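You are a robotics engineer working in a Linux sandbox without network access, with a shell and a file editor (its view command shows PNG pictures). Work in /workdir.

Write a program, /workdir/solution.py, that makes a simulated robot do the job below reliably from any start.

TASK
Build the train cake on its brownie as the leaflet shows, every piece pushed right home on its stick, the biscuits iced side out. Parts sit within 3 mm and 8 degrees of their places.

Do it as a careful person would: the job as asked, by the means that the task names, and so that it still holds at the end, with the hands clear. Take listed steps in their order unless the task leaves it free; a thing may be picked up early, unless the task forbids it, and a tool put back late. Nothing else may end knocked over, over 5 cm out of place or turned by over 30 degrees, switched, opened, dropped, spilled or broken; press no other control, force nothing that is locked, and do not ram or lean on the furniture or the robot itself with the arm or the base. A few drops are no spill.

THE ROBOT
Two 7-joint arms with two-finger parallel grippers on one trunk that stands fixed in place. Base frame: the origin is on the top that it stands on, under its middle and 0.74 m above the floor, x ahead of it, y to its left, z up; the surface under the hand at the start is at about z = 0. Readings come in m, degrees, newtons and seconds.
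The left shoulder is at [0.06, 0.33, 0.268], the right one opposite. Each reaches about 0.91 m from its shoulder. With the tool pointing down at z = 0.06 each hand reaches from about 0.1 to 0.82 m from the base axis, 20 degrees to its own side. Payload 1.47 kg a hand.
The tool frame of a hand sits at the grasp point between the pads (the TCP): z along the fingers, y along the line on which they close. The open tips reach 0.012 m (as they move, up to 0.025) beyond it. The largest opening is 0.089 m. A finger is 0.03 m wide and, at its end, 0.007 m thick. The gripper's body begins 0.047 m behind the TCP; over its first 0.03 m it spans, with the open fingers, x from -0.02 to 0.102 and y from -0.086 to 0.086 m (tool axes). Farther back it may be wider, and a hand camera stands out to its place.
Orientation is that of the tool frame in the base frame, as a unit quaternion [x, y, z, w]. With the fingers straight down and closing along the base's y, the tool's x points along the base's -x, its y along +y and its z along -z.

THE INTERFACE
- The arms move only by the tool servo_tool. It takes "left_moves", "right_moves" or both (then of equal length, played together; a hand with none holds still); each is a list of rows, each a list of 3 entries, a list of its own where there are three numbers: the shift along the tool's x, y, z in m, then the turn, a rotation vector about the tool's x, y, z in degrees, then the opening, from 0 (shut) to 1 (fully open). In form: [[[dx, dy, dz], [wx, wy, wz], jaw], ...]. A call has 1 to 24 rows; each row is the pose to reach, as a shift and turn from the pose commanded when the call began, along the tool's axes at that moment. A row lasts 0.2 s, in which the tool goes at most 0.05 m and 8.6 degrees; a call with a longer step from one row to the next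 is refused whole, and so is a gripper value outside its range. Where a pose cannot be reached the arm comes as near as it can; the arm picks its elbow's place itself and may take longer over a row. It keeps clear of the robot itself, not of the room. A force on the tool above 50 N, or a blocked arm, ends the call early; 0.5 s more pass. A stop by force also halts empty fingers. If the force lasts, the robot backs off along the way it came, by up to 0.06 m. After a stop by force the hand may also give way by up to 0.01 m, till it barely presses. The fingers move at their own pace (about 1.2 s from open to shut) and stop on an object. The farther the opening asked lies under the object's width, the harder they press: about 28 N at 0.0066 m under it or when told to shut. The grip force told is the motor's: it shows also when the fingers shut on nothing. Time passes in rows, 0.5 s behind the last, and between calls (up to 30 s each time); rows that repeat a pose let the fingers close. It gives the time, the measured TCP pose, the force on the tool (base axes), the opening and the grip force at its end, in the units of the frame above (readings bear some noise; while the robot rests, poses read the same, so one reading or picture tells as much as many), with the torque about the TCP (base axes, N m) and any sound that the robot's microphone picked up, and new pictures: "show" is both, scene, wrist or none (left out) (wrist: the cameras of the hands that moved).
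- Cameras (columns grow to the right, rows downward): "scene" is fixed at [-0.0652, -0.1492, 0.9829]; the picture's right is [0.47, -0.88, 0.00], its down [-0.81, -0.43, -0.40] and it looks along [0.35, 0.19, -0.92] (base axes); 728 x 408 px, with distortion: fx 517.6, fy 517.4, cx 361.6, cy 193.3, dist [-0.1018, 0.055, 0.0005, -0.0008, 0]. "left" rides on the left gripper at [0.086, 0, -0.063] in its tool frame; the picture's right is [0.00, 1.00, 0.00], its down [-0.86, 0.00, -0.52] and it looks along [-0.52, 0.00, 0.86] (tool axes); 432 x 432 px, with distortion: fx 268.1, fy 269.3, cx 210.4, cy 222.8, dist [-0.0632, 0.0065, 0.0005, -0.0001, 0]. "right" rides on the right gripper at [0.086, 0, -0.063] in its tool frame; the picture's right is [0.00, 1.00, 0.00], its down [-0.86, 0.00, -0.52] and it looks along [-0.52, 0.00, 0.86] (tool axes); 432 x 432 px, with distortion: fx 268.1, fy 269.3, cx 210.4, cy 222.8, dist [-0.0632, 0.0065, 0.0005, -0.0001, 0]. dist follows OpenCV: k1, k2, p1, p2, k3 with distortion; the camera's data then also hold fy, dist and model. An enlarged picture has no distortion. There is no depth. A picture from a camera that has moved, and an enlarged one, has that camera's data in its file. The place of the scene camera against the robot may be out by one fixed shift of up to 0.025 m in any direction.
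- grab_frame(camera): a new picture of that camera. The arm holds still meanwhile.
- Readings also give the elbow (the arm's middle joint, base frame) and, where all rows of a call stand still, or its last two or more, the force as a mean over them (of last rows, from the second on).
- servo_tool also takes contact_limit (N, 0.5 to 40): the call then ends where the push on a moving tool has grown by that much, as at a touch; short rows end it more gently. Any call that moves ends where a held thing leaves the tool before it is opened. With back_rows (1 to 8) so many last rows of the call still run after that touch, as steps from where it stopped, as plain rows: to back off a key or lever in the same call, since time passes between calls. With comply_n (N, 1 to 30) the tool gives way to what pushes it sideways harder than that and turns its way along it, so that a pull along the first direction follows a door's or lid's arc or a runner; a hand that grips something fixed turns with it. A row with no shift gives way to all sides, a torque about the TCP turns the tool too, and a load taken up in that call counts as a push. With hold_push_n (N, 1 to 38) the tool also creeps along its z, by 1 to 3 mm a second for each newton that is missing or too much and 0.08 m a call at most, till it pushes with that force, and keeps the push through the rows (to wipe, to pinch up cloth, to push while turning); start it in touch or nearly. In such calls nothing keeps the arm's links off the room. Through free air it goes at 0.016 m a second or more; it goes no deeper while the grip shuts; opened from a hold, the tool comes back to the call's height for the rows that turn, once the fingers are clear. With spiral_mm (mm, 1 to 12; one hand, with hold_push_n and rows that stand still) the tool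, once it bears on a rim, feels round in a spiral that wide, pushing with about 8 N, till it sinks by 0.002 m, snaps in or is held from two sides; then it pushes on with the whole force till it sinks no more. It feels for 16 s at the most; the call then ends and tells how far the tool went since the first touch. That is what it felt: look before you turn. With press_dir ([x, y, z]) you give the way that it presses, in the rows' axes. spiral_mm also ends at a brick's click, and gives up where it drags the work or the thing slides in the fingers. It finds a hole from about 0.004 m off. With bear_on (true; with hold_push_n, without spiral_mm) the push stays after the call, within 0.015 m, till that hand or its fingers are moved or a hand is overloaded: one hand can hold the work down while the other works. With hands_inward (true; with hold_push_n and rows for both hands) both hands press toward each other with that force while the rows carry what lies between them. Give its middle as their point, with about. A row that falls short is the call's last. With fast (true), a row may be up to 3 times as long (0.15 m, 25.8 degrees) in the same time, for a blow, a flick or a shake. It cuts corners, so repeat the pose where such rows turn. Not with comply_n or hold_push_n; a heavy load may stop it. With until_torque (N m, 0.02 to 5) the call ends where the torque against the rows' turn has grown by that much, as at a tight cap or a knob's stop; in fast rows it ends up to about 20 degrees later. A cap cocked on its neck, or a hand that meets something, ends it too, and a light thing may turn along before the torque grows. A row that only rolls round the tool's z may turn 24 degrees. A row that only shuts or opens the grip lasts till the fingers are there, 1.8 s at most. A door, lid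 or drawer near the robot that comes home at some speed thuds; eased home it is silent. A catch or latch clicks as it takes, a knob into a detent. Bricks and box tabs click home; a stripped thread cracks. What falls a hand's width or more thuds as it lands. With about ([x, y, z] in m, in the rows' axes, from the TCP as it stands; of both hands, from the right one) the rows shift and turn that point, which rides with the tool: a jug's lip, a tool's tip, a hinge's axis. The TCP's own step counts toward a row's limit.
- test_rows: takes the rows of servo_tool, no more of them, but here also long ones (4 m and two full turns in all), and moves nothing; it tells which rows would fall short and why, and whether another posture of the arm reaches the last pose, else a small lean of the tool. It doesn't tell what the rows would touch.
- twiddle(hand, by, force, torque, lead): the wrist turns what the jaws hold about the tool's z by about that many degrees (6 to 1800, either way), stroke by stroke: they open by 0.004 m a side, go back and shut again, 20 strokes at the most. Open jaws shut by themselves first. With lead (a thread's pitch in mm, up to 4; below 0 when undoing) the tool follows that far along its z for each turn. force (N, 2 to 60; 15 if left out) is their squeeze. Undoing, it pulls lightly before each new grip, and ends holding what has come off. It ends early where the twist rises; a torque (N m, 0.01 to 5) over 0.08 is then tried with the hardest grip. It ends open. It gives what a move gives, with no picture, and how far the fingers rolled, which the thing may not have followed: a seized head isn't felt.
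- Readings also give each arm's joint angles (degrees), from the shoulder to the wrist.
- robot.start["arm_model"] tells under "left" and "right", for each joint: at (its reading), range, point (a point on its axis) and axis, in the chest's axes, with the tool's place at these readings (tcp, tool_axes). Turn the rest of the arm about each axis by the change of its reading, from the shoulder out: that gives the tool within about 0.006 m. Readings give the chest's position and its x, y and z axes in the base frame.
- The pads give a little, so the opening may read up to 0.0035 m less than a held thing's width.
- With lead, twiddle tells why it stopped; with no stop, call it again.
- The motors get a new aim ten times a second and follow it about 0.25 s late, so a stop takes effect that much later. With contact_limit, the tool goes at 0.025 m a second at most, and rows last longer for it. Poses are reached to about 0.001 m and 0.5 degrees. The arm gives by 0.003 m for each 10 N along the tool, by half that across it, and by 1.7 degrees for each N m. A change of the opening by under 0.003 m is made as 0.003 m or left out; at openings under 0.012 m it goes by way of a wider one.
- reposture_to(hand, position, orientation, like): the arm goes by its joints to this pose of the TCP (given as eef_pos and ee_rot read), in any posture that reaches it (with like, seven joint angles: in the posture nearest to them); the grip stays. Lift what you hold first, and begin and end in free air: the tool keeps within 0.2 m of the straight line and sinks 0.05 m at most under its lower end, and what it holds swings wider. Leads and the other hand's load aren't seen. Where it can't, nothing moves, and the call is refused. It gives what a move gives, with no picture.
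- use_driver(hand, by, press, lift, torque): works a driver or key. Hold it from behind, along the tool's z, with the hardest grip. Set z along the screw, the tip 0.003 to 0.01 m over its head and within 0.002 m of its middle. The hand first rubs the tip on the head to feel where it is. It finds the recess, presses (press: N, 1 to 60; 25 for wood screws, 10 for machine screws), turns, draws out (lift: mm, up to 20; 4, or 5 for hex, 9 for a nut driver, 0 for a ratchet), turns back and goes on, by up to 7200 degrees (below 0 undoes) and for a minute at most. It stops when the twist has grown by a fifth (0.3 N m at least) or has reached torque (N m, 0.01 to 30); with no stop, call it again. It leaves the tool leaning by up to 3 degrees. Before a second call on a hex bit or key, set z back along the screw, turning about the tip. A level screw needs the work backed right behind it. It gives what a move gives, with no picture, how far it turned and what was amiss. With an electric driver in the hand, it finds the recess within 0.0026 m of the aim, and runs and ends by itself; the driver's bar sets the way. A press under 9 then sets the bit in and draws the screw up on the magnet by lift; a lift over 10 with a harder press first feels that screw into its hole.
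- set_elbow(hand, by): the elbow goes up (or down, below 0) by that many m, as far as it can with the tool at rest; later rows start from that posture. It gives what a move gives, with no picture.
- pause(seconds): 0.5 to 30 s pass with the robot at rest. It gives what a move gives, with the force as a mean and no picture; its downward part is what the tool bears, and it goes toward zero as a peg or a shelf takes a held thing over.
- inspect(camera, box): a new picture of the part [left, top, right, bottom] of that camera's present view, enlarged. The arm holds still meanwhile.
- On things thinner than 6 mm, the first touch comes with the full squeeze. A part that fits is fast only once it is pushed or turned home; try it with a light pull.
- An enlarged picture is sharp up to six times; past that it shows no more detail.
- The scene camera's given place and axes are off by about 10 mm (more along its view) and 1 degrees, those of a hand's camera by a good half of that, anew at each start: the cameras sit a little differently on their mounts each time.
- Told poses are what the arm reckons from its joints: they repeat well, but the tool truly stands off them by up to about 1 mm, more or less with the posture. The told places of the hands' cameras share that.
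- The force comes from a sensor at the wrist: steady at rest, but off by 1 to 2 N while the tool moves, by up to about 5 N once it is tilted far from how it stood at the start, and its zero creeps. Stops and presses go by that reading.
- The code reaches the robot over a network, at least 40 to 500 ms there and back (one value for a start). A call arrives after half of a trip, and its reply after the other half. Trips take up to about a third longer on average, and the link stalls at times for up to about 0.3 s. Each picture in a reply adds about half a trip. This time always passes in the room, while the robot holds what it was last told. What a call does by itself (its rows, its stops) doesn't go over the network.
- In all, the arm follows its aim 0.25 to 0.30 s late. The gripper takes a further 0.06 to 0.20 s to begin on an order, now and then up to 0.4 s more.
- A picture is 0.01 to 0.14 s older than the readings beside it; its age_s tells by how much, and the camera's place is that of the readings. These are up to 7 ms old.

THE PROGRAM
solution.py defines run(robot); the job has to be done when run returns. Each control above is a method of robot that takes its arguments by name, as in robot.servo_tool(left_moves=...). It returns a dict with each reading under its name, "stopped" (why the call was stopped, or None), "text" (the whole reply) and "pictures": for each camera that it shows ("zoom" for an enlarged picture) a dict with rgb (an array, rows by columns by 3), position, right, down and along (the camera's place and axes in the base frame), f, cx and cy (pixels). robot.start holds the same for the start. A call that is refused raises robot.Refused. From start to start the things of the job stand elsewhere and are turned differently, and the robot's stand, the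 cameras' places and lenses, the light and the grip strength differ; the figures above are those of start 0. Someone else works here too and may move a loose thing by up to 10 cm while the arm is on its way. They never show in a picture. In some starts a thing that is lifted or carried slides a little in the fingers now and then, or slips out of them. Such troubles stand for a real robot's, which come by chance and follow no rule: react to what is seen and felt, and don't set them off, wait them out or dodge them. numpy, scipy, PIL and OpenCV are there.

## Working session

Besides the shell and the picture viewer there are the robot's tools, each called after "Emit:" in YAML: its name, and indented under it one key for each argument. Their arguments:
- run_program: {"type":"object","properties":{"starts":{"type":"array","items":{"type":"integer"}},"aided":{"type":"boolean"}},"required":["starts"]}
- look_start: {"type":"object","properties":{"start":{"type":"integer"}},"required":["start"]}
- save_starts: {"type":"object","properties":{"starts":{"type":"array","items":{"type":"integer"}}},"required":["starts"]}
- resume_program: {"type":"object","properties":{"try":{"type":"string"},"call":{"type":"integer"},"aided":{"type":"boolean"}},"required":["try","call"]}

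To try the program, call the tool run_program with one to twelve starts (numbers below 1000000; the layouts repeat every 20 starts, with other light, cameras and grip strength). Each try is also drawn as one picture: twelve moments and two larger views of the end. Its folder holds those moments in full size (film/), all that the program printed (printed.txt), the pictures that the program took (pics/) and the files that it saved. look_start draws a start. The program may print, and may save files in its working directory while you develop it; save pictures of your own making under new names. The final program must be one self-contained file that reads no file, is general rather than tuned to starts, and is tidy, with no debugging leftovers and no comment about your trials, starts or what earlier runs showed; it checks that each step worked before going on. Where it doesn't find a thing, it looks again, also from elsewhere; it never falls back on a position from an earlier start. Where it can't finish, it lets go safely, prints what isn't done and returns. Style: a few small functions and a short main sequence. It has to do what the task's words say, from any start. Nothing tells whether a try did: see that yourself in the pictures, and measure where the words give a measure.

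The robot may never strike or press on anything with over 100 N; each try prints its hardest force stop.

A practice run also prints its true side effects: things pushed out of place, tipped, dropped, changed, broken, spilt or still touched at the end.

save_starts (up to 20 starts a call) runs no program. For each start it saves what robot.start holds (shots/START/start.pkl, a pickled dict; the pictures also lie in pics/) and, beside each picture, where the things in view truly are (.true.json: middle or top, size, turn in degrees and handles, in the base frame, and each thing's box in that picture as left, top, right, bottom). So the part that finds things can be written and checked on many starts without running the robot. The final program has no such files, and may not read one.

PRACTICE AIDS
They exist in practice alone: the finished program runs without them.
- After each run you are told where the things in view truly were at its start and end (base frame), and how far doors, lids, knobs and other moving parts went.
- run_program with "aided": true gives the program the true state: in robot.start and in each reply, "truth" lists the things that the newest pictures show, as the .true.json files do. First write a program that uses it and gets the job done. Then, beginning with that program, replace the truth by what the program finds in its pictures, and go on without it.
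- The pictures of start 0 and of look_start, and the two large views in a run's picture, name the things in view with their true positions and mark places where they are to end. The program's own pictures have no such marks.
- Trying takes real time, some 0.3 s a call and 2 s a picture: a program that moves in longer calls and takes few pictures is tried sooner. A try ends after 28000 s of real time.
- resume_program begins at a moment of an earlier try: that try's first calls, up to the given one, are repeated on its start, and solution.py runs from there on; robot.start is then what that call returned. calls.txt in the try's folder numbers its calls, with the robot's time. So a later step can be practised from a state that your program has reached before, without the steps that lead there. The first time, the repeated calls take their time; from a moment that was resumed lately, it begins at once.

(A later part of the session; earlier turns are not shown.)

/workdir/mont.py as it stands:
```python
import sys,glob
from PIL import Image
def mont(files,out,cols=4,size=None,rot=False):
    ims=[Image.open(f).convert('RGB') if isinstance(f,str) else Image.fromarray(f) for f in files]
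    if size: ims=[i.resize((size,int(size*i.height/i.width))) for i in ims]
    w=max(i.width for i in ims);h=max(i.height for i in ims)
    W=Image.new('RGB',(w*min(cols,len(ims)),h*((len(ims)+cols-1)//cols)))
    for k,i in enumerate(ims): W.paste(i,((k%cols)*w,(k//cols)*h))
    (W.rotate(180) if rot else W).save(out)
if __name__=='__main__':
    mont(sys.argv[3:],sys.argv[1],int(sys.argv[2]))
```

```bash
cd /workdir && cat src/c_vision.py
```

```text
# ---------------------------------------------------------------- seeing

# Hue, its half width, and the ranges of saturation and value.
PAINTS = {'white': (0, 190, -1, 0.1, 0.28, 9), 'dark': (0, 190, -1, 9, -1, 0.33), 'hole': (0, 190, -1, 9, -1, 0.33),
          'brown': (355, 33, 0.045, 9, -1, 0.68), 'blue': (215, 14, 0.14, 9, 0.1, 9), 'tan': (33, 7.5, 0.11, 9, 0.2, 9),
          'green': (128, 28, 0.14, 9, 0.08, 9), 'yellow': (54, 16, 0.12, 9, 0.2, 9), 'red': (0, 11, 0.17, 9, 0.15, 9),
          'pink': (338, 22, 0.06, 0.38, 0.42, 9), 'orange': (22, 6.5, 0.16, 9, 0.35, 9),
          'glass': (205, 25, 0.04, 0.45, 0.25, 9)}


def has_paint(hsv, paint):
    """How well colours agree with a paint, from 0 to 1."""
    hue, width, s0, s1, v0, v1 = PAINTS[paint]
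    h, s, v = np.moveaxis(hsv, -1, 0)
    margins = [(width - abs((h - hue + 180) % 360 - 180)) / (2 + width / 4),
               (s - s0) * 16, (s1 - s) * 12, (v - v0) * 10, (v1 - v) * 10]
    return np.prod([np.clip(margin + 0.5, 0, 1) for margin in margins], axis=0)


def white_balance(picture):
    """Channel gains that make the commonest colour, that of the table and the boards, grey."""
    rgb = cv2.blur(picture['rgb'][:280], (5, 5)).reshape(-1, 3).astype(float) + 1
    shares = (rgb / rgb.mean(1, keepdims=True))[(rgb.mean(1) > 70) & (rgb.max(1) < 245)]
    return 1 / np.median(shares, axis=0)


def camera_pose(picture):
    axes = np.array([picture['right'], picture['down'], picture['along']]).T
    return pose(picture['position'], Rotation.from_matrix(axes).as_matrix())


def sample(image, uv):
    rows = uv.reshape(len(uv), -1, 2).astype(np.float32)
    found = cv2.remap(image, rows, None, cv2.INTER_LINEAR, borderMode=cv2.BORDER_REPLICATE)
    return found.reshape(uv.shape[:-1] + image.shape[2:])


class View:
    """A picture of a hand camera, freed of distortion and colour cast, with the hand that stands in it."""

    def __init__(self, picture, eye, balance, hand):
        rgb, self.f, self.middle = picture['rgb'], picture['f'], np.array([picture['cx'], picture['cy']]) - 0.5
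        if 'dist' in picture:
            K = np.array([[self.f, 0, self.middle[0]], [0, self.f, self.middle[1]], [0, 0, 1]])
            told = K + np.diag([0, picture['fy'] - self.f, 0])
            rgb = cv2.undistort(rgb, told, np.array(picture['dist']), None, K)
        self.rgb = (rgb * balance).astype(np.float32)
        self.tone = cv2.GaussianBlur(np.sqrt(self.rgb + 6) * 16, (0, 0), 0.7)
        self.told, self.hand, self.masks = camera_pose(picture), hand, {}
        self.T = self.told @ eye

    @property
    def eye(self):
        return self.T[:3, 3]

    def project(self, points):
        seen = apply(inv(self.T), points)
        return self.middle + self.f * seen[..., :2] / np.maximum(seen[..., 2:], MM)

    def mask(self, paint):
        if paint not in self.masks:
            hsv = cv2.cvtColor(cv2.GaussianBlur(self.rgb, (0, 0), 0.6) / 255, cv2.COLOR_RGB2HSV)
            self.masks[paint] = has_paint(hsv, paint).astype(np.float32)
        return self.masks[paint]

    def frames(self, uv):
        return ((uv > 4) & (uv < np.array(self.rgb.shape[1::-1]) - 5)).all(-1)

    def shows(self, points, others):
        """Which points lie in the picture, hidden neither by the hand nor by the other things."""
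        shown = self.frames(self.project(points))
        for thing in [*self.hand, *others]:
            rays, toward = points - self.eye, thing.centre - self.eye
            near = shown & (toward @ toward - (unit(rays) @ toward) ** 2 < thing.shape.radius ** 2)
            if near.any():
                shown[near] = thing.cast(self.eye, rays[near])[0] > 0.995
        return shown


def visible_edges(thing, view, others):
    """The thing's edge points that a view shows, their directions, and the paints on either side."""
    points, tangents = thing.shape.outline(apply(inv(thing.T), view.eye))
    points, tangents = apply(thing.T, points), tangents @ thing.T[:3, :3].T
    sideways = np.cross(unit(points - view.eye), tangents)
    keep = view.shows(points, others) & (np.linalg.norm(sideways, axis=1) > 0.3)
    points, tangents, sideways = points[keep], tangents[keep], unit(sideways[keep]) * 0.4 * MM
    (near, left), (far, right) = [thing.cast(view.eye, unit(points + s - view.eye)) for s in (-sideways, sideways)]
    keep = np.maximum(near, far) > np.linalg.norm(points - view.eye, axis=1) - 1.2 * MM
    return points[keep], tangents[keep], left[keep], right[keep]


def match_edges(view, points, tangents, left, right, reach):
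    """Looks across each edge point for the step between its paints. Gives directions, offsets (px) and weights."""
    uv = view.project(points)
    along = unit(view.project(points + 1e-4 * tangents) - uv)
    normal = along[:, ::-1] * [-1, 1]
    span = max(2, reach * view.f / np.median(np.linalg.norm(points - view.eye, axis=1)))
    steps = np.arange(-int(2 * span) - 6, int(2 * span) + 7) / 2
    lines = uv[:, None] + steps[:, None] * normal[:, None]
    tones = sum(sample(view.tone, lines + k * along[:, None]) for k in (-1.5, 0, 1.5)) / 3
    hsv = cv2.cvtColor(np.maximum((tones / 16) ** 2 - 6, 0.5) / 255, cv2.COLOR_RGB2HSV)
    agree = np.zeros((len(uv), len(steps) - 8))
    for paint in {*left, *right} - {''}:
        i = (left == paint) | (right == paint)
        mask, on_left, on_right = has_paint(hsv[i], paint), (left[i] == paint)[:, None], (right[i] == paint)[:, None]
        before, after = mask[:, :-8], mask[:, 8:]
        agree[i] += np.where(on_left & on_right, 0.3 * before * after, np.where(on_left, 1, -1) * (before - after))
    agree = np.clip(agree, -0.12, 1) + 0.15
    slope = np.linalg.norm(tones[:, 4:-2] - tones[:, 2:-4], axis=2)
    a, b, c, steps = slope[:, :-2], slope[:, 1:-1], slope[:, 2:], steps[4:-4]
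    merit = np.minimum(b, 25) * agree * ((b >= a) & (b > c)) * np.exp(-0.6 * (steps / span) ** 2)
    best = np.arange(len(uv)), merit.argmax(1)
    offset = steps[best[1]] + 0.25 * (a - c)[best] / np.minimum((a - 2 * b + c)[best], -1e-6)
    weight = np.clip((b[best] - 2) / 8, 0, 1) * (merit[best] > 0) * agree[best]
    return normal, np.where(weight > 0, offset, 0), weight


def edge_misses(thing, view, others, reach):
    """For each edge point: how it moves with the thing and with the camera, its miss (m), weight and agreement."""
    points, *edges = visible_edges(thing, view, others)
    if len(points) < 5:
        return np.zeros((0, 15))
    normal, offset, weight = match_edges(view, points, *edges, reach)
    seen = apply(inv(view.T), points)
    miss = offset * seen[:, 2] / view.f
    push = np.c_[normal, -(normal * seen[:, :2]).sum(1) / seen[:, 2]]
    outward = push @ view.T[:3, :3].T
    agrees = (weight > 0.1) & ((abs(miss) < 0.6 * MM) | (abs(offset) < 0.7))
    return np.c_[outward, np.cross(points - thing.T[:3, 3], outward), -push, -np.cross(seen, push), miss, weight, agrees]


def fit(thing, views, others, doubt, reaches, axes=np.eye(3), calibrate=False):
    """Moves a thing till its edges lie on those in the views. Gives it and the share of edges that agree.

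    doubt holds how far it may be off, in mm along and degrees about the axes; reaches, how far (mm) each round
    looks. With calibrate, the camera's place on its hand is fitted too, and the views are moved with it.
    """
    both, prior, T = np.kron(np.eye(2), axes), np.diag([1e3 if calibrate else 1e16] * 12), thing.T
    prior[:6, :6] = both @ np.diag((doubt * np.repeat([MM, np.pi / 180], 3)) ** -2.0) @ both.T
    for reach in np.array(reaches) * MM:
        table = np.vstack([np.zeros((0, 15))] + [edge_misses(thing.at(T), view, others, reach) for view in views])
        J, (miss, weight, agrees), x = table[:, :12], table[:, 12:].T, np.zeros(12)
        pull = prior @ np.r_[(thing.T - T)[:3, 3], rotvec(thing.T[:3, :3] @ inv(T[:3, :3])), np.zeros(6)]
        for width in np.array([1.5, 0.8, 0.5, 0.4, 0.4]) * reach:
            trust = weight / (1 + ((miss - J @ x) / width) ** 2) ** 2 / max(0.5 * MM, reach / 3) ** 2
            x = np.linalg.solve(prior + J.T @ (J * trust[:, None]), pull + J.T @ (trust * miss))
        T = pose(T[:3, 3] + x[:3], Rotation.from_rotvec(x[3:6]).as_matrix() @ T[:3, :3])
        for view in views * calibrate:
            view.T = view.T @ pose(x[6:9], Rotation.from_rotvec(x[9:]).as_matrix())
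    return thing.at(T), agrees.sum() / max(len(agrees), len(thing.points) / 4)


def likeness(thing, views, others, shifts=np.zeros((1, 3))):
    """How well the views' colours agree with the thing, from -1 to 1, for each shift of it."""
    n = 26 if len(shifts) > 1 else 64
    grid = np.linspace(-1.15, 1.15, n) * thing.shape.radius
    sums = np.zeros((4, len(shifts)))
    for view in views:
        u, v = across(unit(thing.centre - view.eye))
        rays = (thing.centre - view.eye + grid[:, None, None] * u + grid[:, None] * v).reshape(-1, 3)
        depth, paints = thing.cast(view.eye, rays)
        on = paints != ''
        near = cv2.dilate(on.reshape(n, n).astype(np.uint8), np.ones((n // 7 | 1,) * 2)).ravel() > 0
        points = view.eye + rays * np.where(on, depth, 1)[:, None]
        shown = near & view.shows(points, others)
        moved = view.project(thing.centre + shifts) - view.project(thing.centre)
        for paint in set(paints[shown]) - {'hole'}:
            uv = view.project(points[shown & (paints == paint)]) + moved[:, None]
            weight = view.frames(uv) * (np.mean(paints[on] == paint) ** -0.35 if paint else 1) / n ** 2
            row = 0 if paint else 2
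            sums[row] += (weight * sample(view.mask(paint or thing.kind.paint), uv)).sum(1)
            sums[row + 1] += weight.sum(1)
    return sums[0] / (sums[1] + 0.06) - 0.7 * sums[2] / (sums[3] + 0.01)


def refine(guess, views, others, flips=True):
    """Fits a resting thing from a rough guess, both ways round. Gives the better and its merit, from 0 to 1."""
    reaches = np.clip(0.45 * min(guess.shape.high - guess.shape.low) / MM, 4, 12) * np.array([1, 1, 0.7, 0.5, 0.3])
    reaches = np.r_[reaches, 1.2, 0.7]
    finds = [fit(guess.at(guess.T @ flip), views, others, (8, 8, 3, 4, 4, 15), reaches) for flip in guess.kind.flips[:1 + flips]]
    finds = [(thing, np.sqrt(quality * max(0, likeness(thing, views, others)[0]))) for thing, quality in finds]
    if len(views) == 2 and flips: note('      flips', [f[1] for f in finds])
    return max(finds, key=lambda find: find[1])


def seeds(kind, rest, views, others, middle, span):
    """The places, within span of the middle, where the views agree best on the kind's paint."""
    centre = apply(rest, kind.heart)
    step = kind.shape.radius / 6
    x, y = np.meshgrid(*[np.arange(m - s, m + s, step) for m, s in zip(middle, span)])
    points = np.c_[x.ravel(), y.ravel(), np.full(x.size, centre[2])]
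    painted, seen = np.zeros((2, x.size))
    for view in views:
        uv = view.project(points.reshape(x.shape + (3,)))
        shown = view.shows(points, [])
        painted, seen = painted + shown * sample(view.mask(kind.paint), uv).ravel(), seen + shown
    share = painted / (seen + 0.7)
    for thing in others:
        share[share > 0.1] *= thing.distance(points[share > 0.1]) > 3 * MM
    share = cv2.GaussianBlur(share.reshape(x.shape), (0, 0), 2.2)
    peaks = np.flatnonzero((share == cv2.dilate(share, np.ones((7, 7)))) & (share > 0.08))
    return points[peaks[np.argsort(-share.flat[peaks])[:8]]]


def facing(views, point, count):
    """The views that show a point best."""
    framing = [view for view in views if view.shows(point[None], [])[0]]
    return sorted(framing, key=lambda view: np.linalg.norm(view.eye - point))[:count]


def likeliest(guess, views, yaws, step):
    """The turn and shift of a guess that suits the views' colours best, and its likeness."""
    shifts, tries = np.array(list(itertools.product(range(-4, 5), range(-4, 5), [0]))) * step, []
    for yaw in yaws:
        turned = guess.at(pose(guess.heart) @ turn(EZ, yaw) @ pose(-guess.heart) @ guess.T)
        likes = likeness(turned, views, [], shifts)
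        tries.append((turned.at(pose(shifts[likes.argmax()]) @ turned.T), likes.max()))
    return max(tries, key=lambda guess: guess[1])


def search(kind, views, others, middle=(0.38, 0), span=(0.28, 0.58)):
    """Looks for a kind of thing in all its ways of resting. Gives the best find and its merit, from 0 to 1."""
    best = None, 0
    for rest in kind.rests:
        guesses, yaws = [], range(0, 360, 360 if kind.round and abs(rest[2, 2]) > 0.99 else 20)
        for seed in seeds(kind, rest, views, others, middle, span):
            guess, near = Thing(kind.shape, pose(seed - apply(rest, kind.heart)) @ rest, kind), facing(views, seed, 5)
            guess, _ = likeliest(guess, near, yaws, kind.shape.radius / 7)
            guesses.append(likeliest(guess, near, (-10, -5, 0, 5, 10), kind.shape.radius / 25))
        guesses = [guess for guess, like in sorted(guesses, key=lambda guess: -guess[1])
                   if like > 0.2 and not guess.overlaps(others)]
        for guess in guesses[:4]:
            thing, merit = refine(guess, facing(views, guess.centre, 8), others)
            if merit > best[1] and not thing.overlaps(others):
                best = thing, merit
        if best[1] > 0.53:
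            break
    return best


def search_brownie(views, others):
    """Looks for the brownie by the outline of its blue track. Gives the best find and its merit."""
    corner, step, finds = np.array([0.05, -0.5, 0.012]), 2 * MM, [(None, 0)]
    points = corner + step * np.stack(np.meshgrid(range(300), range(500), [0]), -1)[:, :, 0]
    for view in views:
        uv = view.project(points)
        blue = (sample(view.mask('blue'), uv) * view.frames(uv) > 0.5).astype(np.uint8)
        blue = cv2.morphologyEx(blue, cv2.MORPH_CLOSE, np.ones((9, 9)))
        for contour in cv2.findContours(blue, cv2.RETR_EXTERNAL, cv2.CHAIN_APPROX_SIMPLE)[0]:
            middle, sides, angle = cv2.minAreaRect(contour)
            if abs(np.sort(sides) * step - (0.149, 0.238)).max() < 0.03:
                T = pose(np.r_[corner[:2] + np.array(middle) * step, 0]) @ turn(EZ, angle + 90 * np.argmax(sides))
                finds.append(refine(Thing(CHASSIS.shape, T, CHASSIS), views, others))
    return max(finds, key=lambda find: find[1])


def find_board(wheel, views, others):
    """The board in whose holder a large wheel stands."""
    x, y, _ = -wheel.T[:3, 2]
    T = pose(wheel.T[:3, 3] * [1, 1, 0]) @ turn(EZ, np.degrees(np.arctan2(y, x))) @ shift(80, 0, 0)
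    views = facing(views, T[:3, 3], 8)
    finds = [fit(Thing(board_shape(side), T), views, others, (5, 5, 1, 0.3, 0.3, 4), (8, 6, 4, 3, 2, 1)) for side in (1, -1)]
    return max(finds, key=lambda find: find[1])
```

```bash
cd /workdir && cat src/d_arm.py src/e_scene.py
```

```text
# ---------------------------------------------------------------- the arms

class Trouble(Exception):
    """A step did not go as planned."""


def hand_pose(position, azimuth, tilt=0):
    """Fingers down, the camera on the side of the azimuth, the hand leaning toward it by tilt."""
    return pose(position) @ turn(EZ, azimuth) @ turn(EY, tilt) @ turn(EX, 180)


def between(A, B, step):
    """Poses on the straight way from A to B, close enough together to be rows."""
    distance, degrees = apart(A, B)
    n = int(max(distance / step, degrees / 8)) + 1
    spin = rotvec(A[:3, :3].T @ B[:3, :3])
    return [pose(A[:3, 3] + (B - A)[:3, 3] * t, A[:3, :3] @ Rotation.from_rotvec(spin * t).as_matrix())
            for t in np.arange(1, n + 1) / n]


class Arm:
    """One arm with its camera. It may carry a load: a thing, held at a pose in the tool's frame."""

    def __init__(self, robot, side):
        self.robot, self.side, self.read = robot, side, robot.start
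        self.column = np.array(robot.start['arm_model'][side]['point'][0]) * [1, 1, 0]
        self.sign = np.sign(self.column[1])
        self.aim, self.jaw = self.T, float(self.get('opening'))
        self.lens = robot.start['pictures'][side]
        self.mount = inv(self.T) @ camera_pose(self.lens)
        self.eye, self.balance = np.eye(4), None
        self.load, self.held, self.width, self.refused = None, None, None, []
        self.parking = hand_pose(self.column + [0.15, self.sign * 0.32, 0.3], self.sign * 60)

    def get(self, name):
        return np.array(self.read[f'{self.side}_{name}'])

    @property
    def T(self):
        return pose(self.get('eef_pos'), Rotation.from_quat(self.get('ee_rot')).as_matrix())

    @property
    def gripping(self):
        return self.get('grasp_force') > 1.1

    def bulk(self):
        """Points on the hand and its load in the tool's frame, with their margins."""
        points, margins = hand_points(self.jaw)
        if self.load is None:
            return points, margins
        extra = self.load.at(self.held).points[::4]
        return np.r_[points, extra], np.r_[margins, np.full(len(extra), MM)]

    def strain(self, poses):
        """A rough measure of how awkward each tool pose is for this arm; infinite where it is of no use."""
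        x, z, position = poses[..., :3, 0], poses[..., :3, 2], poses[..., :3, 3]
        lean = np.degrees(np.arccos(np.clip(-z[..., 2], -1, 1)))
        out = (position - 0.247 * z - self.column)[..., :2]
        side = (x + x[..., 2:] * (z - EZ) / (1.001 - z[..., 2:]))[..., :2]
        roll = np.degrees(np.arccos(np.clip((unit(side) * unit(out)).sum(-1), -1, 1)))
        out = np.linalg.norm(out, axis=-1)
        strain = (lean / 25) ** 2 + (roll / 125) ** 6 + (np.maximum(0.21 - out, 0) / 0.025) ** 2 + (out / 0.6) ** 4
        crossing = np.linalg.norm((position - self.column * [1, -1, 1])[..., :2], axis=-1) < 0.18
        useless = (lean > 72) | (roll > 165) | (out < 0.17) | (out > 0.72) | crossing
        for T in self.refused:
            useless |= (np.linalg.norm(position - T[:3, 3], axis=-1) < 0.025) & (x @ T[:3, 0] + z @ T[:3, 2] > 1.985)
        return np.where(useless, np.inf, strain)

    def bearing(self, position):
        x, y, _ = position - self.column
        return turn(EZ, np.degrees(np.arctan2(y, x)))

    def wrist(self, T):
        """The tool's lean and roll as seen from the arm's column; the last joint ends at a half turn of roll."""
        axes = (self.bearing(T[:3, 3]).T @ T)[:3, :3]
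        lean = unit(np.cross(-EZ, axes[:, 2])) * np.arccos(np.clip(-axes[2, 2], -1, 1))
        x, y, _ = Rotation.from_rotvec(-lean).apply(axes[:, 0])
        return np.append(lean, np.degrees(np.arctan2(y, x)))

    def route(self, A, B, height):
        """Up from A, across at that height, keeping off the arm's own column, and down to B."""
        ends = np.array([np.r_[T[:2, 3] - self.column[:2], max(T[2, 3], height), self.wrist(T)] for T in (A, B)])
        nearest = min(0.3, *np.hypot(ends[:, 0], ends[:, 1]))
        way = []
        for q in np.linspace(*ends, 7):
            q[:2] *= max(1, nearest / np.hypot(*q[:2]))
            lean = pose(0, Rotation.from_rotvec(q[3:6]).as_matrix())
            way.append(pose(self.column + q[:3]) @ self.bearing(self.column + q[:3]) @ lean @ hand_pose(0, q[6]))
        return way + [B]

    def rows(self, way):
        rows, last = [], np.zeros(3)
        for S in inv(self.aim) @ np.array(way):
            spin = np.degrees(rotvec(S[:3, :3]))
            last = min(spin, spin - 360 * unit(spin), key=lambda same: np.linalg.norm(same - last))
            rows.append([S[:3, 3].tolist(), last.tolist(), min(self.jaw / FULL_OPENING, 1)])
        return {f'{self.side}_moves': rows}

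    def reaches(self, way):
        return 'fall short' not in self.robot.test_rows(**self.rows(way))['text']

    def send(self, poses, **options):
        self.read = self.robot.servo_tool(**self.rows(poses), **options)
        distance, degrees = apart(self.T, poses[-1])
        stopped = self.read['stopped'] or ('the arm fell short' if distance > 0.008 or degrees > 4 else None)
        self.aim = self.T if stopped else poses[-1]
        if self.load:
            self.load.T = self.T @ self.held
        return stopped

    def move(self, *way, step=0.04, **options):
        """Goes through the poses and comes to rest. A soft load that only seems to have left is carried on."""
        poses = [T for A, B in zip((self.aim,) + way, way) for T in between(A, B, step)] + [way[-1]] * 2
        for _ in range(len(poses) + 5):
            part, poses = poses[:24], poses[24:]
            stopped = self.send(part, **options)
            if stopped and 'left the tool' in stopped and (self.load is None or self.gripping):
                poses = part[np.argmin([np.dot(apart(self.T, T), (400, 1)) for T in part]):] + poses
            elif stopped or not poses:
                break
        if stopped:
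            self.refused += [way[-1]] * ('fell short' in stopped)
            raise Trouble(stopped)

    def set_jaw(self, opening):
        self.jaw = min(opening, FULL_OPENING)
        self.send([self.aim])

    def rest(self):
        self.read = self.robot.pause(seconds=0.5)

    def look(self, thing=None):
        """A view from the hand's camera; if a thing is given, enlarged round it."""
        if thing is None:
            picture = self.robot.grab_frame(camera=self.side)['pictures'][self.side]
        else:
            size, f = self.lens['rgb'].shape[0], self.lens['f']
            x, y, depth = apply(inv(self.T @ self.mount @ self.eye), thing.centre)
            half = int(np.clip(f * (thing.shape.radius + 0.015) / depth, size / 10, size / 2))
            u, v = np.clip([self.lens['cx'] + f * x / depth, self.lens['cy'] + f * y / depth], half, size - half)
            box = [int(u) - half, int(v) - half, int(u) + half, int(v) + half]
            picture = self.robot.inspect(camera=self.side, box=box)['pictures']['zoom']
        if self.balance is None:
            self.balance = white_balance(picture)
        hand = [Thing(hand_shape(float(self.get('opening'))), self.T)]
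        if self.load not in (None, thing):
            hand.append(self.load.at(self.load.T))
        return View(picture, self.eye, self.balance, hand)

    def viewpoint(self, target, azimuth, tilt, distance):
        """The tool pose that shows the target in the part of the picture which the fingers leave free."""
        T = hand_pose(0, azimuth, tilt)
        return pose(target - apply(T @ self.mount, unit(np.array([0, -0.23, 1])) * distance)) @ T


# ---------------------------------------------------------------- what stands where

SURE = 0.42  # the merit from which a find is believed


def clearance(poses, bulk, things):
    """How near (m, up to 0.03) the points of the bulk come to the table and the things at these tool poses."""
    poses, (points, margins) = np.array(poses), bulk
    points = (points @ poses[:, :3, :3].transpose(0, 2, 1) + poses[:, None, :3, 3]).reshape(-1, 3)
    margins = np.tile(margins, len(poses))
    least, squares = min(0.03, (points[:, 2] - margins).min()), (points * points).sum(1)
    for thing in things:
        shape, centre = thing.shape, thing.centre
        near = np.flatnonzero(squares - 2 * points @ centre + centre @ centre < (shape.radius + margins + least) ** 2)
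        local = apply(inv(thing.T), points[near])
        inside = (abs(local - shape.centre) - (shape.high - shape.low) / 2).max(1) < margins[near] + least
        if least > 0 and inside.any():
            least = min(least, (shape.distance(local[inside]) - margins[near[inside]]).min())
    return least


class Scene:
    """The two arms and all things on the table. The train is the brownie, followed by the pieces on it."""

    def __init__(self, robot):
        self.arms = [Arm(robot, 'left'), Arm(robot, 'right')]
        self.fixed, self.loose, self.train = [Thing(stand_shape(), LEVEL)], [], []

    def others(self, *but):
        but += tuple(arm.load for arm in self.arms)
        return [thing for thing in self.train + self.loose + self.fixed if thing not in but]

    def put(self, thing, T):
        """Notes a thing's place; the brownie takes its pieces along."""
        for piece in self.train[1:] if thing.kind is CHASSIS else []:
            piece.T = T @ inv(thing.T) @ piece.T
        thing.T = T

    def way(self, arm, T):
        """A way for the hand to a pose, high enough to pass over everything."""
        bulk = arm.bulk()
        for height in (0.19, 0.22, 0.25, 0.28, 0.31, 0.34, 0.37):
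            way = arm.route(arm.aim, T, height)
            lowest = min(apply(pose_, bulk[0])[:, 2].min() for pose_ in way[:-1])
            if lowest > 0.168 and clearance(way[1:-2], bulk, self.fixed[1:]) > 0.02:
                break
        return way

    def make_room(self, arm=None):
        """Parks all other arms."""
        for other in self.arms:
            if other is not arm and apart(other.aim, other.parking)[0] > 0.05:
                other.move(*self.way(other, other.parking))

    def reaches(self, arm, *poses):
        self.make_room(arm)
        if arm.reaches(self.way(arm, poses[0]) + list(poses[1:])):
            return True
        arm.refused.append(poses[-1])
        return False

    def travel(self, arm, T):
        self.make_room(arm)
        arm.move(*self.way(arm, T), step=0.025 if arm.load else 0.04)

    def glance(self, arm, target, azimuth, tilt, distance):
        """A view of the target from as near to that viewpoint as the arm gets."""
        with contextlib.suppress(Trouble):
            self.travel(arm, arm.viewpoint(np.array(target), arm.sign * azimuth, tilt, distance))
        return arm.look()

    def circle(self, target, distance, count, thing=None):
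        """Brings a hand to a few viewpoints round the target, well apart, and yields its arm at each."""
        arms = [arm for arm in self.arms if arm.load] or sorted(self.arms, key=lambda arm: -arm.sign * target[1])
        taken, others = [], self.others(thing)
        for arm in arms:
            poses = np.array([arm.viewpoint(target, azimuth, tilt, distance)
                              for azimuth in range(0, 360, 20) for tilt in (18, 0)])
            for strain, T in sorted(zip(arm.strain(poses) + [0, 3] * 18, poses), key=lambda option: option[0]):
                eye = (T @ arm.mount)[:3, 3]
                ray = (target - eye)[None]
                if (len(taken) < count and strain < np.inf and all(unit(ray) @ other < 0.72 for other in taken)
                        and all(other.cast(eye, ray)[0] > 0.93 for other in others)
                        and clearance([T, lifted(T, 0.05)], arm.bulk(), self.others()) > 0.02 and self.reaches(arm, T)):
                    taken.append(unit(ray)[0])
                    self.travel(arm, T)
                    yield arm
            if len(taken) > 1:
                break

    def sweep(self):
        """Views of the whole table."""
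        return [arm.look() for y in (0.42, 0.15, -0.15, -0.42) for x in (0.24, 0.45)
                for arm in self.circle(np.array([x, y, 0.02]), 0.37, 2)]

    def calibrate(self, arm):
        """Finds the brownie, and from several views of it how the camera truly sits on the hand."""
        for y in (0, 0.08, -0.08, 0.18, -0.18, 0):
            views = [self.glance(arm, [0.29, y, 0], 0, 5, 0.4)]
            brownie, merit = search_brownie(views, [])
            if merit < SURE:
                continue
            target = brownie.centre * [1, 1, 0.4]
            views += [self.glance(arm, target, *angles, 0.32) for angles in ((-100, 5), (-45, -35), (10, 20), (75, 5))]
            brownie, _ = fit(brownie, views, [], (20, 20, 2, 0.5, 0.5, 10), (10, 8, 6, 4, 3), calibrate=True)
            brownie = brownie.at(upright(refine(brownie, views, [])[0].T))
            brownie, quality = fit(brownie, views, [], (20, 20, 2, 0.5, 0.5, 10), (3, 2, 1.5, 1, 0.7), calibrate=True)
            note('calibrated', arm.side, quality, brownie, (inv(views[0].told) @ views[0].T)[:3, 3] * 1e3)
            if quality > 0.5:
                arm.eye, self.train = inv(views[0].told) @ views[0].T, [brownie]
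                return views
        raise Trouble('the brownie is not to be seen')

    def survey(self, kinds):
        """Finds the brownie, the leaflet, the boards and all pieces."""
        views = []
        for arm in self.arms:
            views += self.calibrate(arm)
            views += [self.glance(arm, [x, arm.sign * y, 0], azimuth, 14, 0.37) for x, y, azimuth in
                      ((0.27, 0.19, 0), (0.38, 0.29, -90), (0.33, 0.36, -15), (0.38, 0.27, 80))]
        leaflet, merit = search(LEAFLET, views, self.others())
        if merit < 0.33:
            views += [self.glance(self.arms[1], [0.48, y, 0.05], -20, -45, 0.4) for y in (0, -0.2)]
            leaflet, merit = search(LEAFLET, views, self.others())
        if merit > 0.33:
            sheet = Thing(leaflet_shape(), leaflet.T)
            self.fixed.append(fit(sheet, views, self.others(), (10, 10, 2, 1, 1, 5), (12, 8, 5, 3, 2, 1))[0])
        note('leaflet', merit, leaflet)
        swept = False
        for kind in sorted(kinds, key=lambda kind: -kind.shape.radius * (1 + (kind is LARGE))):
            piece, merit = search(kind, views, self.others())
            if merit < SURE and not swept:
                views, swept = views + self.sweep(), True
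                piece, merit = search(kind, views, self.others())
            note('found', kind.name, merit, piece)
            if piece is None:
                raise Trouble(f'no {kind.name} is to be seen')
            if kind is LARGE:
                board, quality = find_board(piece, views, self.others() + [piece])
                self.fixed += [board] * int(quality > 0.25)
                note('board', quality, board)
            self.loose.append(piece)

    def recheck(self, thing, views):
        """Corrects a thing's place from the views; tells whether it is there."""
        found, merit = refine(thing, views, self.others(thing, *self.train * (thing.kind is CHASSIS)) + self.train[1:])
        note('  recheck', thing.kind.name, merit, found, thing)
        if merit > SURE and not found.overlaps([other for other in self.loose if other is not thing]):
            self.put(thing, found.T)
            return True
        return False

    def locate(self, thing):
        """Looks at a thing from nearby. If it is gone, looks round its last place, then over the whole table.

        Returns wide views of its surroundings.
        """
        phantoms, brownie = [], thing.kind is CHASSIS
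        for attempt in range(4):
            pairs = [(arm.look(), arm.look(thing)) for arm in self.circle(thing.centre, 0.33 if brownie else 0.25, 2, thing)]
            if self.recheck(thing, [close for _, close in pairs]):
                return [wide for wide, _ in pairs]
            phantoms += [thing.at(thing.T)] * (attempt > 0)
            others, middle = self.others(thing, *self.train * brownie) + phantoms, thing.centre
            views = self.sweep() if attempt == 1 else [arm.look() for arm in self.circle(middle, 0.38, 3, thing)]
            found, merit = (search_brownie(views, others) if brownie else search(thing.kind, views, others)
                            if attempt == 1 else search(thing.kind, views, others, middle[:2], (0.18, 0.18)))
            note('  search', thing.kind.name, merit, found)
            if merit > 0.3:
                self.put(thing, found.T)
        raise Trouble(f'the {thing.kind.name} is not to be seen')

    def locate_with_neighbours(self, piece):
        """Locates a piece, and any thing that should show beside it but has been moved."""
        views = self.locate(piece)
        for thing in self.train[:1] + self.loose:
            others = self.others(thing)
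            showing = [view for view in views if view.shows(thing.points[::7], others).mean() > 0.6]
            if thing is not piece and showing:
                found, merit = refine(thing, showing, others, flips=False)
                if merit < 0.25 or apart(found.T, thing.T)[0] > 6 * MM:
                    note('  neighbour', thing.kind.name, merit, found, thing)
                    self.locate(thing)
```

```bash
cd /workdir && cat src/f_plan.py src/g_job.py debug.py dev.py t10.py
```

```text
# ---------------------------------------------------------------- choosing how to hold a piece

class Stop:
    """Where a piece is taken or left: poses that are equally good, and the straight way out along an axis."""

    def __init__(self, piece, places, obstacles, gap, axis=EZ, travel=0):
        self.piece, self.places, self.obstacles = piece, np.array(places), obstacles
        self.gap, self.axis, self.travel = gap * MM, axis, travel * MM

    def path(self, T):
        """The tool's poses: clear of the stick with the piece, clear of the piece without it, and at the place."""
        return pose(self.axis * (self.travel + 5 * MM)) @ T, T @ shift(0, 0, -45), T

    def crowding(self, place, grasp):
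        """A cost for how near the hand comes to other things on its ways in and out; infinite if it touches."""
        out, back, T = self.path(place @ grasp.T)
        empty, shut = hand_points(grasp.width + self.gap), hand_points(grasp.width - 6 * MM * self.piece.kind.soft)
        least = min(clearance([T], empty, self.obstacles), clearance([T], shut, self.obstacles))
        sliding = [T @ shift(0, 0, -mm) for mm in (0, 9, 18, 30)]
        if least < 0 or clearance(sliding, empty, [self.piece.at(place)]) <= 0:
            return np.inf
        rising = [lifted(out, height) for height in (0, 0.012, 0.03, 0.06, 0.11)]
        least = min(least, clearance(sliding[1:] + [lifted(back, h) for h in (0, 0.04, 0.1)], empty, self.obstacles),
                    clearance(rising, shut, self.obstacles))
        return np.inf if least < 0 else 3 * np.exp(-least / (1.5 * MM))


def choose(scene, arms, grasps_, stops):
    """The easiest arm and grasp that serve at all stops, with the piece's place at each; None if there is none."""
    poses = [stop.places @ np.array([grasp.T for grasp in grasps_])[:, None] for stop in stops]
    crowding = [np.full(each.shape[:2], -1.0) for each in poses]
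    base, reached, strains = np.array([grasp.cost for grasp in grasps_]), set(), None
    while True:
        strains = strains or [np.array([arm.strain(each) for arm in arms]) for each in poses]
        costs = [strain + np.maximum(crowd, 0) for strain, crowd in zip(strains, crowding)]
        totals = base + sum(cost.min(2) for cost in costs)
        a, g = np.unravel_index(totals.argmin(), totals.shape)
        if totals[a, g] == np.inf:
            return None
        picks = [(s, cost[a, g].argmin()) for s, cost in enumerate(costs)]
        unseen = [(s, p) for s, p in picks if crowding[s][g, p] < 0]
        untried = [(s, p) for s, p in picks if (a, g, s, p) not in reached]
        if unseen:
            s, p = unseen[-1]
            crowding[s][g, p] = stops[s].crowding(stops[s].places[p], grasps_[g])
        elif untried:
            s, p = untried[-1]
            out, back, T = stops[s].path(poses[s][g, p])
            if scene.reaches(arms[a], lifted(out, 0.03), out, back, T):
                reached.add((a, g, s, p))
            else:
                note('  refused', arms[a].side, s, T)
                strains = None
        else:
            note('plan', arms[a].side, totals[a, g], 'grasp', base[g], 'strain', [strains[s][a, g, p] for s, p in picks],
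                 'crowd', [crowding[s][g, p] for s, p in picks], 'checks', sum((c >= 0).sum() for c in crowding),
                 *[poses[s][g, p] for s, p in picks])
            return arms[a], grasps_[g], [stops[s].places[p] for s, p in picks]


def taking(scene, piece):
    return Stop(piece, piece.kind.alike(piece.T), scene.others(piece), 11)


def seating(scene, piece, step):
    seat = step.base(scene).T @ step.seat
    return Stop(piece, piece.kind.alike(seat), scene.others(piece), 8, seat[:3, 2], step.travel)


def laying(scene, piece, rest):
    """The roomiest places on the boards or the bare table for laying a piece down in that way."""
    x, y = np.meshgrid(np.arange(0.29, 0.46, 0.02), np.arange(-0.42, 0.43, 0.02))
    spots, others = np.c_[x.ravel(), y.ravel(), np.zeros(x.size)], scene.others(piece)
    room = np.min([thing.distance(spots + 0.024 * EZ) + (thing.kind is None) * 0 for thing in others], axis=0)
    return Stop(piece, [], others, 11)


# ---------------------------------------------------------------- the job

class Step:
    """A piece's seat on the brownie or the boiler (mm). It slides on against its own z, over a travel (mm)."""

    def __init__(self, name, kind, on, position, attitude, travel):
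        self.name, self.kind, self.on, self.seat, self.travel = name, kind, on, shift(position) @ attitude, travel

    def base(self, scene):
        return next(thing for thing in scene.train if thing.kind is self.on)


STEPS = [Step('rear right wheel', LARGE, CHASSIS, (-57, -42.7, 42.4), turn(EX, 90), 16.3),
         Step('front right wheel', SMALL, CHASSIS, (47, -42.7, 36.4), turn(EX, 90), 16.3),
         Step('rear left wheel', LARGE, CHASSIS, (-57, 42.7, 42.4), turn(EX, -90), 16.3),
         Step('front left wheel', SMALL, CHASSIS, (47, 42.7, 36.4), turn(EX, -90), 16.3),
         Step('right buffer', RING, CHASSIS, (91.1, -21, 38.1), turn(EY, 90), 19.4),
         Step('left buffer', RING, CHASSIS, (91.1, 21, 38.1), turn(EY, 90), 19.4),
         Step('boiler', BOILER, CHASSIS, (25, 0, 79.7), LEVEL, 22.4),
         Step('boiler door', BISCUIT, BOILER, (56.8, 0, 2), turn(EY, 90), 16),
         Step('cab', CAB, CHASSIS, (-60, 0, 55.6), LEVEL, 81.4),
         Step('roof', ROOF, CHASSIS, (-60, 0, 123.8), LEVEL, 13.5),
         Step('dome', GUMDROP, BOILER, (-27, 0, 27), LEVEL, 20),
         Step('funnel', FUNNEL, BOILER, (27, 0, 27), LEVEL, 20)]


def grip(arm, piece, width):
    """Closes the fingers on a piece: firmly on a hard one, little by little on a soft one."""
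    for under in (-3, 0.2, 3.4, 6.6, 9.8) if piece.kind.soft else (4.5,):
        arm.set_jaw(width - under * MM)
        arm.rest()
        note('  grip', under, arm.get('opening') * 1e3, arm.get('grasp_force'))
        if arm.get('grasp_force') > 2.4:
            arm.load, arm.held, arm.width = piece, inv(arm.T) @ piece.T, width
            arm.held[1, 3] -= apply(arm.held, piece.kind.heart)[1]
            return
    arm.set_jaw(width + 11 * MM)
    raise Trouble(f'the fingers found no {piece.kind.name}')


def release(arm):
    """Opens the fingers and draws them back from the piece."""
    arm.load = None
    arm.set_jaw(arm.width + 8 * MM)
    arm.move(arm.aim @ shift(0, 0, -45), step=0.01)


def take(scene, arm, piece, grasp):
    """Brings the hand over a piece, makes sure that it is still there, and grips it."""
    arm.set_jaw(grasp.width + 11 * MM)
    scene.travel(arm, piece.T @ grasp.T @ shift(0, 0, -45))
    found, quality = fit(piece, [arm.look(piece)], scene.others(piece), (1.5, 1.5, 1, 2, 2, 2), (4, 3, 2, 1.2, 0.7))
    note('  hover', quality, found, piece)
    if quality < 0.25 or apart(found.T, piece.T)[0] > 5 * MM:
        raise Trouble(f'the {piece.kind.name} has been moved')
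    piece.T, arm.aim = found.T, arm.T
    try:
        arm.move(piece.T @ grasp.T @ shift(0, 0, -30), piece.T @ grasp.T, step=0.005, contact_limit=5)
        grip(arm, piece, grasp.width)
    except Trouble:
        arm.move(arm.aim @ shift(0, 0, -45), step=0.01)
        raise


def sight_load(scene, arm):
    """Sees how the piece sits in the fingers, where it may have slid."""
    piece, closing = arm.load, arm.held[1, :3]
    squash = pose(0, np.eye(3) - piece.kind.soft * max(0, 1 - arm.get('opening') / arm.width) * np.outer(closing, closing))
    views, axes, finds = [arm.look(piece)], arm.T[:3, :3], []
    for x, z, angle in [(0, 0, 0), (0, 8, 0), (8, 0, 0), (-8, 0, 0), (0, -8, 0), (0, 0, 20), (0, 0, -20)]:
        guess = piece.at(arm.T @ shift(x, 0, z) @ turn(EY, angle) @ arm.held @ squash)
        finds.append(fit(guess, views, scene.others(), (3, 0.5, 3, 2, 8, 2), (6, 4, 3, 2, 1.2, 0.7, 0.5), axes))
        if finds[-1][1] > 0.5:
            break
    found, quality = max(finds, key=lambda find: find[1])
    note('  in hand', quality, len(finds), inv(arm.T) @ found.T @ inv(squash) @ inv(arm.held), arm.get('grasp_force'))
    dump(views[0], [found])
    if quality < 0.25:
        raise Trouble(f'the {piece.kind.name} is not to be seen in the fingers')
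    piece.T = found.T @ inv(squash)
    arm.held = inv(arm.T) @ piece.T


def sight_base(scene, arm, base):
    """Corrects the place of the brownie or boiler from where the hand stands; tells whether it is still there."""
    doubt = (2, 2, 0.7, 0.2, 0.2, 1.5) if base.kind is CHASSIS else (1.5, 1.5, 1, 3, 1, 1.5)
    views = [arm.look(base)]
    found, quality = fit(base, views, scene.others(base), doubt, (5, 3, 2, 1.2, 0.7), base.T[:3, :3])
    note('  base', quality, found, base)
    dump(views[0], [found], scene.others(base))
    if quality < 0.35:
        return False
    scene.put(base, found.T)
    return True


def push_home(arm, home, axis, start):
    """Slides the load from start (mm) along the axis to the tool pose home, feeling its way. Tells if it got there."""
    arm.rest()
    idle, give, drag = arm.get('contact_force'), np.zeros(3), 0
    limit = 4 if axis[2] > 0.7 else 2
    out = start
    while out > -3:
        out -= 1 if out < 4.5 else 2 if start - out < 11 or out < 10 else min(8, out - 8)
        arm.move(pose(axis * out * MM + give) @ home)
        force = arm.get('contact_force') - idle
        push = force @ axis
        sideways = force - push * axis
        give += sideways * 0.25 * MM * (np.linalg.norm(sideways) > 1)
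        note('    out', out, 'push', push, 'side', sideways, 'g', arm.get('grasp_force'), (arm.T - arm.aim)[:3, 3] * 1e3, level=2)
        if push > limit:
            break
    note('  pushed to', out, push)
    return out < 3


def line_up(scene, arm, step):
    """Brings the load before the tip of its stick. Gives the seat, turned as the piece will have it."""
    base = step.base(scene)
    for _ in range(4):
        stop = seating(scene, arm.load, step)
        plan = choose(scene, [arm], [Grasp(inv(arm.held), arm.width, 0)], [stop])
        if plan is None:
            break
        seat = inv(base.T) @ plan[2][0]
        planned = stop.path(base.T @ seat @ inv(arm.held))[0]
        scene.travel(arm, lifted(planned, 0.03))
        sight_load(scene, arm)
        if not sight_base(scene, arm, base):
            scene.locate(scene.train[0])
            continue
        before = stop.path(base.T @ seat @ inv(arm.held))[0]
        distance, degrees = apart(before, planned)
        if distance < 6 * MM and degrees < 6:
            arm.aim = arm.T
            arm.move(lifted(before, 0.03), before, step=0.005, contact_limit=5)
            return seat
    raise Trouble(f'the {step.name} cannot be lined up')


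def push_on(scene, arm, step):
    """Puts the load on its stick, and lets go of it once it is home."""
    base = step.base(scene)
    for _ in range(3):
        seat = line_up(scene, arm, step)
        sight_load(scene, arm)
        sight_base(scene, arm, base)
        home, axis, start = base.T @ seat @ inv(arm.held), (base.T @ step.seat)[:3, 2], step.travel + 5
        arm.aim = arm.T
        arm.move(pose(axis * start * MM) @ home)
        if push_home(arm, home, axis, start):
            return release(arm)
        arm.move(pose(axis * start * MM) @ home, step=0.004)
    raise Trouble(f'the {step.name} does not go on')


def standing_off(scene, arm, piece, step):
    """Sees how far (mm) a piece on its stick stands off its seat; infinite if it isn't there."""
    base = step.base(scene)
    sight_base(scene, arm, base)
    seat, views = base.T @ step.seat, [arm.look(piece)]
    guess = piece.at(min(piece.kind.alike(seat), key=lambda T: apart(T, piece.T)[1]))
    found, quality = fit(guess, views, scene.others(piece), (0.7, 0.7, 4, 3, 3, 2), (4, 3, 2, 1.2, 0.7), seat[:3, :3])
    note('  seated', quality, inv(guess.T) @ found.T)
    dump(views[0], [found], scene.others(piece))
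    piece.T = found.T
    return (inv(seat) @ found.T)[2, 3] / MM if quality > 0.25 else np.inf


def mount(scene, step):
    """Fetches the piece for a step and seats it."""
    seat = step.base(scene).T @ step.seat
    piece = min((thing for thing in scene.loose if thing.kind is step.kind), key=lambda thing: apart(thing.T, seat)[0])
    for _ in range(3):
        for arm in scene.arms:
            arm.refused = []
        try:
            scene.locate_with_neighbours(piece)
            plan = choose(scene, scene.arms, piece.kind.grasps, [taking(scene, piece), seating(scene, piece, step)])
            if plan is None:
                raise Trouble('no plan')
            arm, grasp, (piece.T, _) = plan
            take(scene, arm, piece, grasp)
            arm.move(lifted(arm.aim, 0.035), step=0.005)
            sight_load(scene, arm)
            push_on(scene, arm, step)
            standing_off(scene, arm, piece, step)
            scene.loose.remove(piece)
            scene.train.append(piece)
            return
        except Trouble as trouble:
            note('TROUBLE', trouble)
            if any(arm.load for arm in scene.arms):
                raise
    raise Trouble(f'the {step.name} could not be put on')


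def run(robot):
    scene, todo = Scene(robot), list(STEPS)
    try:
        scene.survey([step.kind for step in STEPS])
        while todo:
            note('=====', todo[0].name, scene.arms[0].read['time'], scene.arms[1].read['time'])
            mount(scene, todo[0])
            todo.pop(0)
    except Trouble as trouble:
        print(f'Stopped: {trouble}. Not done: {", ".join(step.name for step in todo)}.')
    scene.make_room()


# ---------------------------------------------------------------- development only
import time as _time
_N = [0]; _T0 = _time.time(); _LOG = open('log.txt', 'w')


def _fmt(x, previous):
    if isinstance(x, Thing):
        if isinstance(previous, Thing):
            return 'd' + _fmt(pose((previous.T - x.T)[:3, 3], previous.T[:3, :3] @ inv(x.T[:3, :3])), None)
        return '@' + _fmt(x.centre * 1e3, None)
    if isinstance(x, np.ndarray) and x.shape == (4, 4):
        if x[2, 2] < -0.2:
            return '<%s az %.0f lean %.0f to %.0f>' % (_fmt(x[:3, 3] * 1e3, None), np.degrees(np.arctan2(x[1, 0], x[0, 0])), np.degrees(np.arccos(min(1, -x[2, 2]))), np.degrees(np.arctan2(-x[1, 2], -x[0, 2])))
        return '<%s %s>' % (_fmt(x[:3, 3] * 1e3, None), _fmt(np.degrees(rotvec(x[:3, :3])), None))
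    if isinstance(x, (np.ndarray, list)) and np.ndim(x): return '[' + ' '.join('%.1f' % v for v in x) + ']'
    if isinstance(x, (float, np.floating, np.ndarray)): return '%.2f' % x
    return str(x)


def note(*items, level=1):
    print('%4.0f' % (_time.time() - _T0), *[_fmt(x, p) for x, p in zip(items, (None,) + items)], file=_LOG, flush=True)


def dump(view, things, others=()):
    im = np.clip(view.rgb, 0, 255).astype(np.uint8).copy()
    for t in things:
        for u, v in view.project(visible_edges(t, view, others)[0]):
            cv2.circle(im, (int(u * 16), int(v * 16)), 12, (0, 255, 255), -1, cv2.LINE_AA, 4)
    _N[0] += 1
    cv2.imwrite('d%03d.jpg' % _N[0], im[..., ::-1]); print('     (d%03d)' % _N[0], file=_LOG)
import pickle,json,glob,time,sys
from mont import mont
exec(''.join(open(f).read() for f in sorted(glob.glob('/workdir/src/*.py'))))
note=lambda *a,**k:None
np.set_printoptions(precision=2,suppress=True,linewidth=200)
def truth(n):
    out={}
    for f in glob.glob(f'/workdir/shots/{n%20}/pics/*.true.json'):
        for t in json.load(open(f))['things']: out[(t['name'],tuple(t['centre']))]=t
    return list(out.values())
def true_things(n):
    out=[]
    for t in truth(n):
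        c,Y,nm=np.array(t['centre']),turn(EZ,t['yaw']-90),t['name']
        P=pose(c)@Y
        if 'chassis' in nm: out.append(Thing(CHASSIS.shape,P@shift(0,0,-69),CHASSIS))
        for key,k in(('large',LARGE),('small',SMALL),('ring',RING),('chocolate biscuit',BISCUIT)):
            if nm.startswith(key): out.append(Thing(k.shape,P@turn(EY,90),k))
        if 'boiler' in nm: out.append(Thing(BOILER.shape,P@shift(-8,0,-.5),BOILER))
        if 'cab' in nm: out.append(Thing(CAB.shape,P@shift(0,0,-34),CAB))
        if 'roof' in nm: out.append(Thing(ROOF.shape,P@shift(0,0,-11),ROOF))
        if 'gum' in nm: out.append(Thing(GUMDROP.shape,P@turn(EY,t['tilt']),GUMDROP))
        if 'funnel' in nm: out.append(Thing(FUNNEL.shape,P@turn(EY,t['tilt'])@shift(0,0,-10),FUNNEL))
        if 'board' in nm: out.append(Thing(board_shape(1 if 'first' in nm else -1),P@turn(EZ,180)@shift(0,0,-16)))
        if 'leaflet' in nm: out.append(Thing(leaflet_shape(),P@turn(EZ,180)@shift(-96.5,0,-133)@turn(EY,-60),LEAFLET))
    return out
def overlay(view,things,scale=2,others=None):
    im=cv2.resize(np.clip(view.rgb,0,255).astype(np.uint8),None,fx=scale,fy=scale,interpolation=cv2.INTER_CUBIC)
    for t in things:
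        P=visible_edges(t,view,[o for o in (things if others is None else others) if o is not t])[0]
        for u,v in (view.project(P)+.5)*scale-.5: cv2.circle(im,(int(u*16),int(v*16)),int(7*scale),(0,255,255),-1,cv2.LINE_AA,4)
    return im
def show(name,T): print(name,T[:3,3]*1e3,Rotation.from_matrix(T[:3,:3]).as_euler('xyz',degrees=True))
def load(n):
    return pickle.load(open(sorted(glob.glob(f'/workdir/runs/01[789]_start{n}/shots.pkl'))[-1],'rb'))
def calibrated(n):
    import os
    f=f'/workdir/v/cal{n}.pkl';S=load(n);C=[t for t in true_things(n) if t.kind is CHASSIS][0]
    eyes=pickle.load(open(f,'rb')) if os.path.exists(f) else {}
    out={}
    for side in('left','right'):
        ss=[s for s in S if s['hand']==side];bal=white_balance(ss[0]['pic'])
        mk=lambda s,e:View(s['pic'],e,bal,[Thing(hand_shape(s['w']),s['T'])])
        if side not in eyes:
            V=[mk(s,np.eye(4)) for s in ss[:5]]
            c,q=fit(C,V,[],(20,20,2,.5,.5,10),(10,8,8,6,5,4,3,2,1.5,1,.7),calibrate=True)
            eyes[side]=inv(V[0].told)@V[0].T;print(n,side,'q %.2f'%q,'dC',(c.T-C.T)[:3,3]*1e3,'eye',eyes[side][:3,3]*1e3,np.degrees(rotvec(eyes[side][:3,:3])),bal)
        out[side]=[mk(s,eyes[side]) for s in ss]
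    pickle.dump(eyes,open(f,'wb'));return out
from dev import *
import dev,os
os.chdir('v');exec(open('../debug.py').read().replace("open('log.txt', 'w')","sys.stdout"),dev.__dict__)
class R:
    start=pickle.load(open('/workdir/shots/0/start.pkl','rb'))
for n in map(int,sys.argv[1:]):
    sc=Scene(R);sc.reaches=lambda *a:True
    TT=true_things(n);sc.train=[t for t in TT if t.kind is CHASSIS];sc.fixed+=[t for t in TT if t.kind in(None,LEAFLET)];sc.loose=[t for t in TT if t.kind not in(None,LEAFLET,CHASSIS)]
    print('LAYOUT',n)
    for st in STEPS:
        seat=st.base(sc).T@st.seat;c=[t for t in sc.loose if t.kind is st.kind]
        if not c: continue
        p=min(c,key=lambda t:apart(t.T,seat)[0]);print('%-18s'%st.name,end='')
        if choose(sc,sc.arms,p.kind.grasps,[taking(sc,p),seating(sc,p,st)]) is None: print('NO PLAN', choose(sc,sc.arms,p.kind.grasps,[taking(sc,p)]) is not None)
        p.T=seat;sc.loose.remove(p);sc.train.append(p)
```

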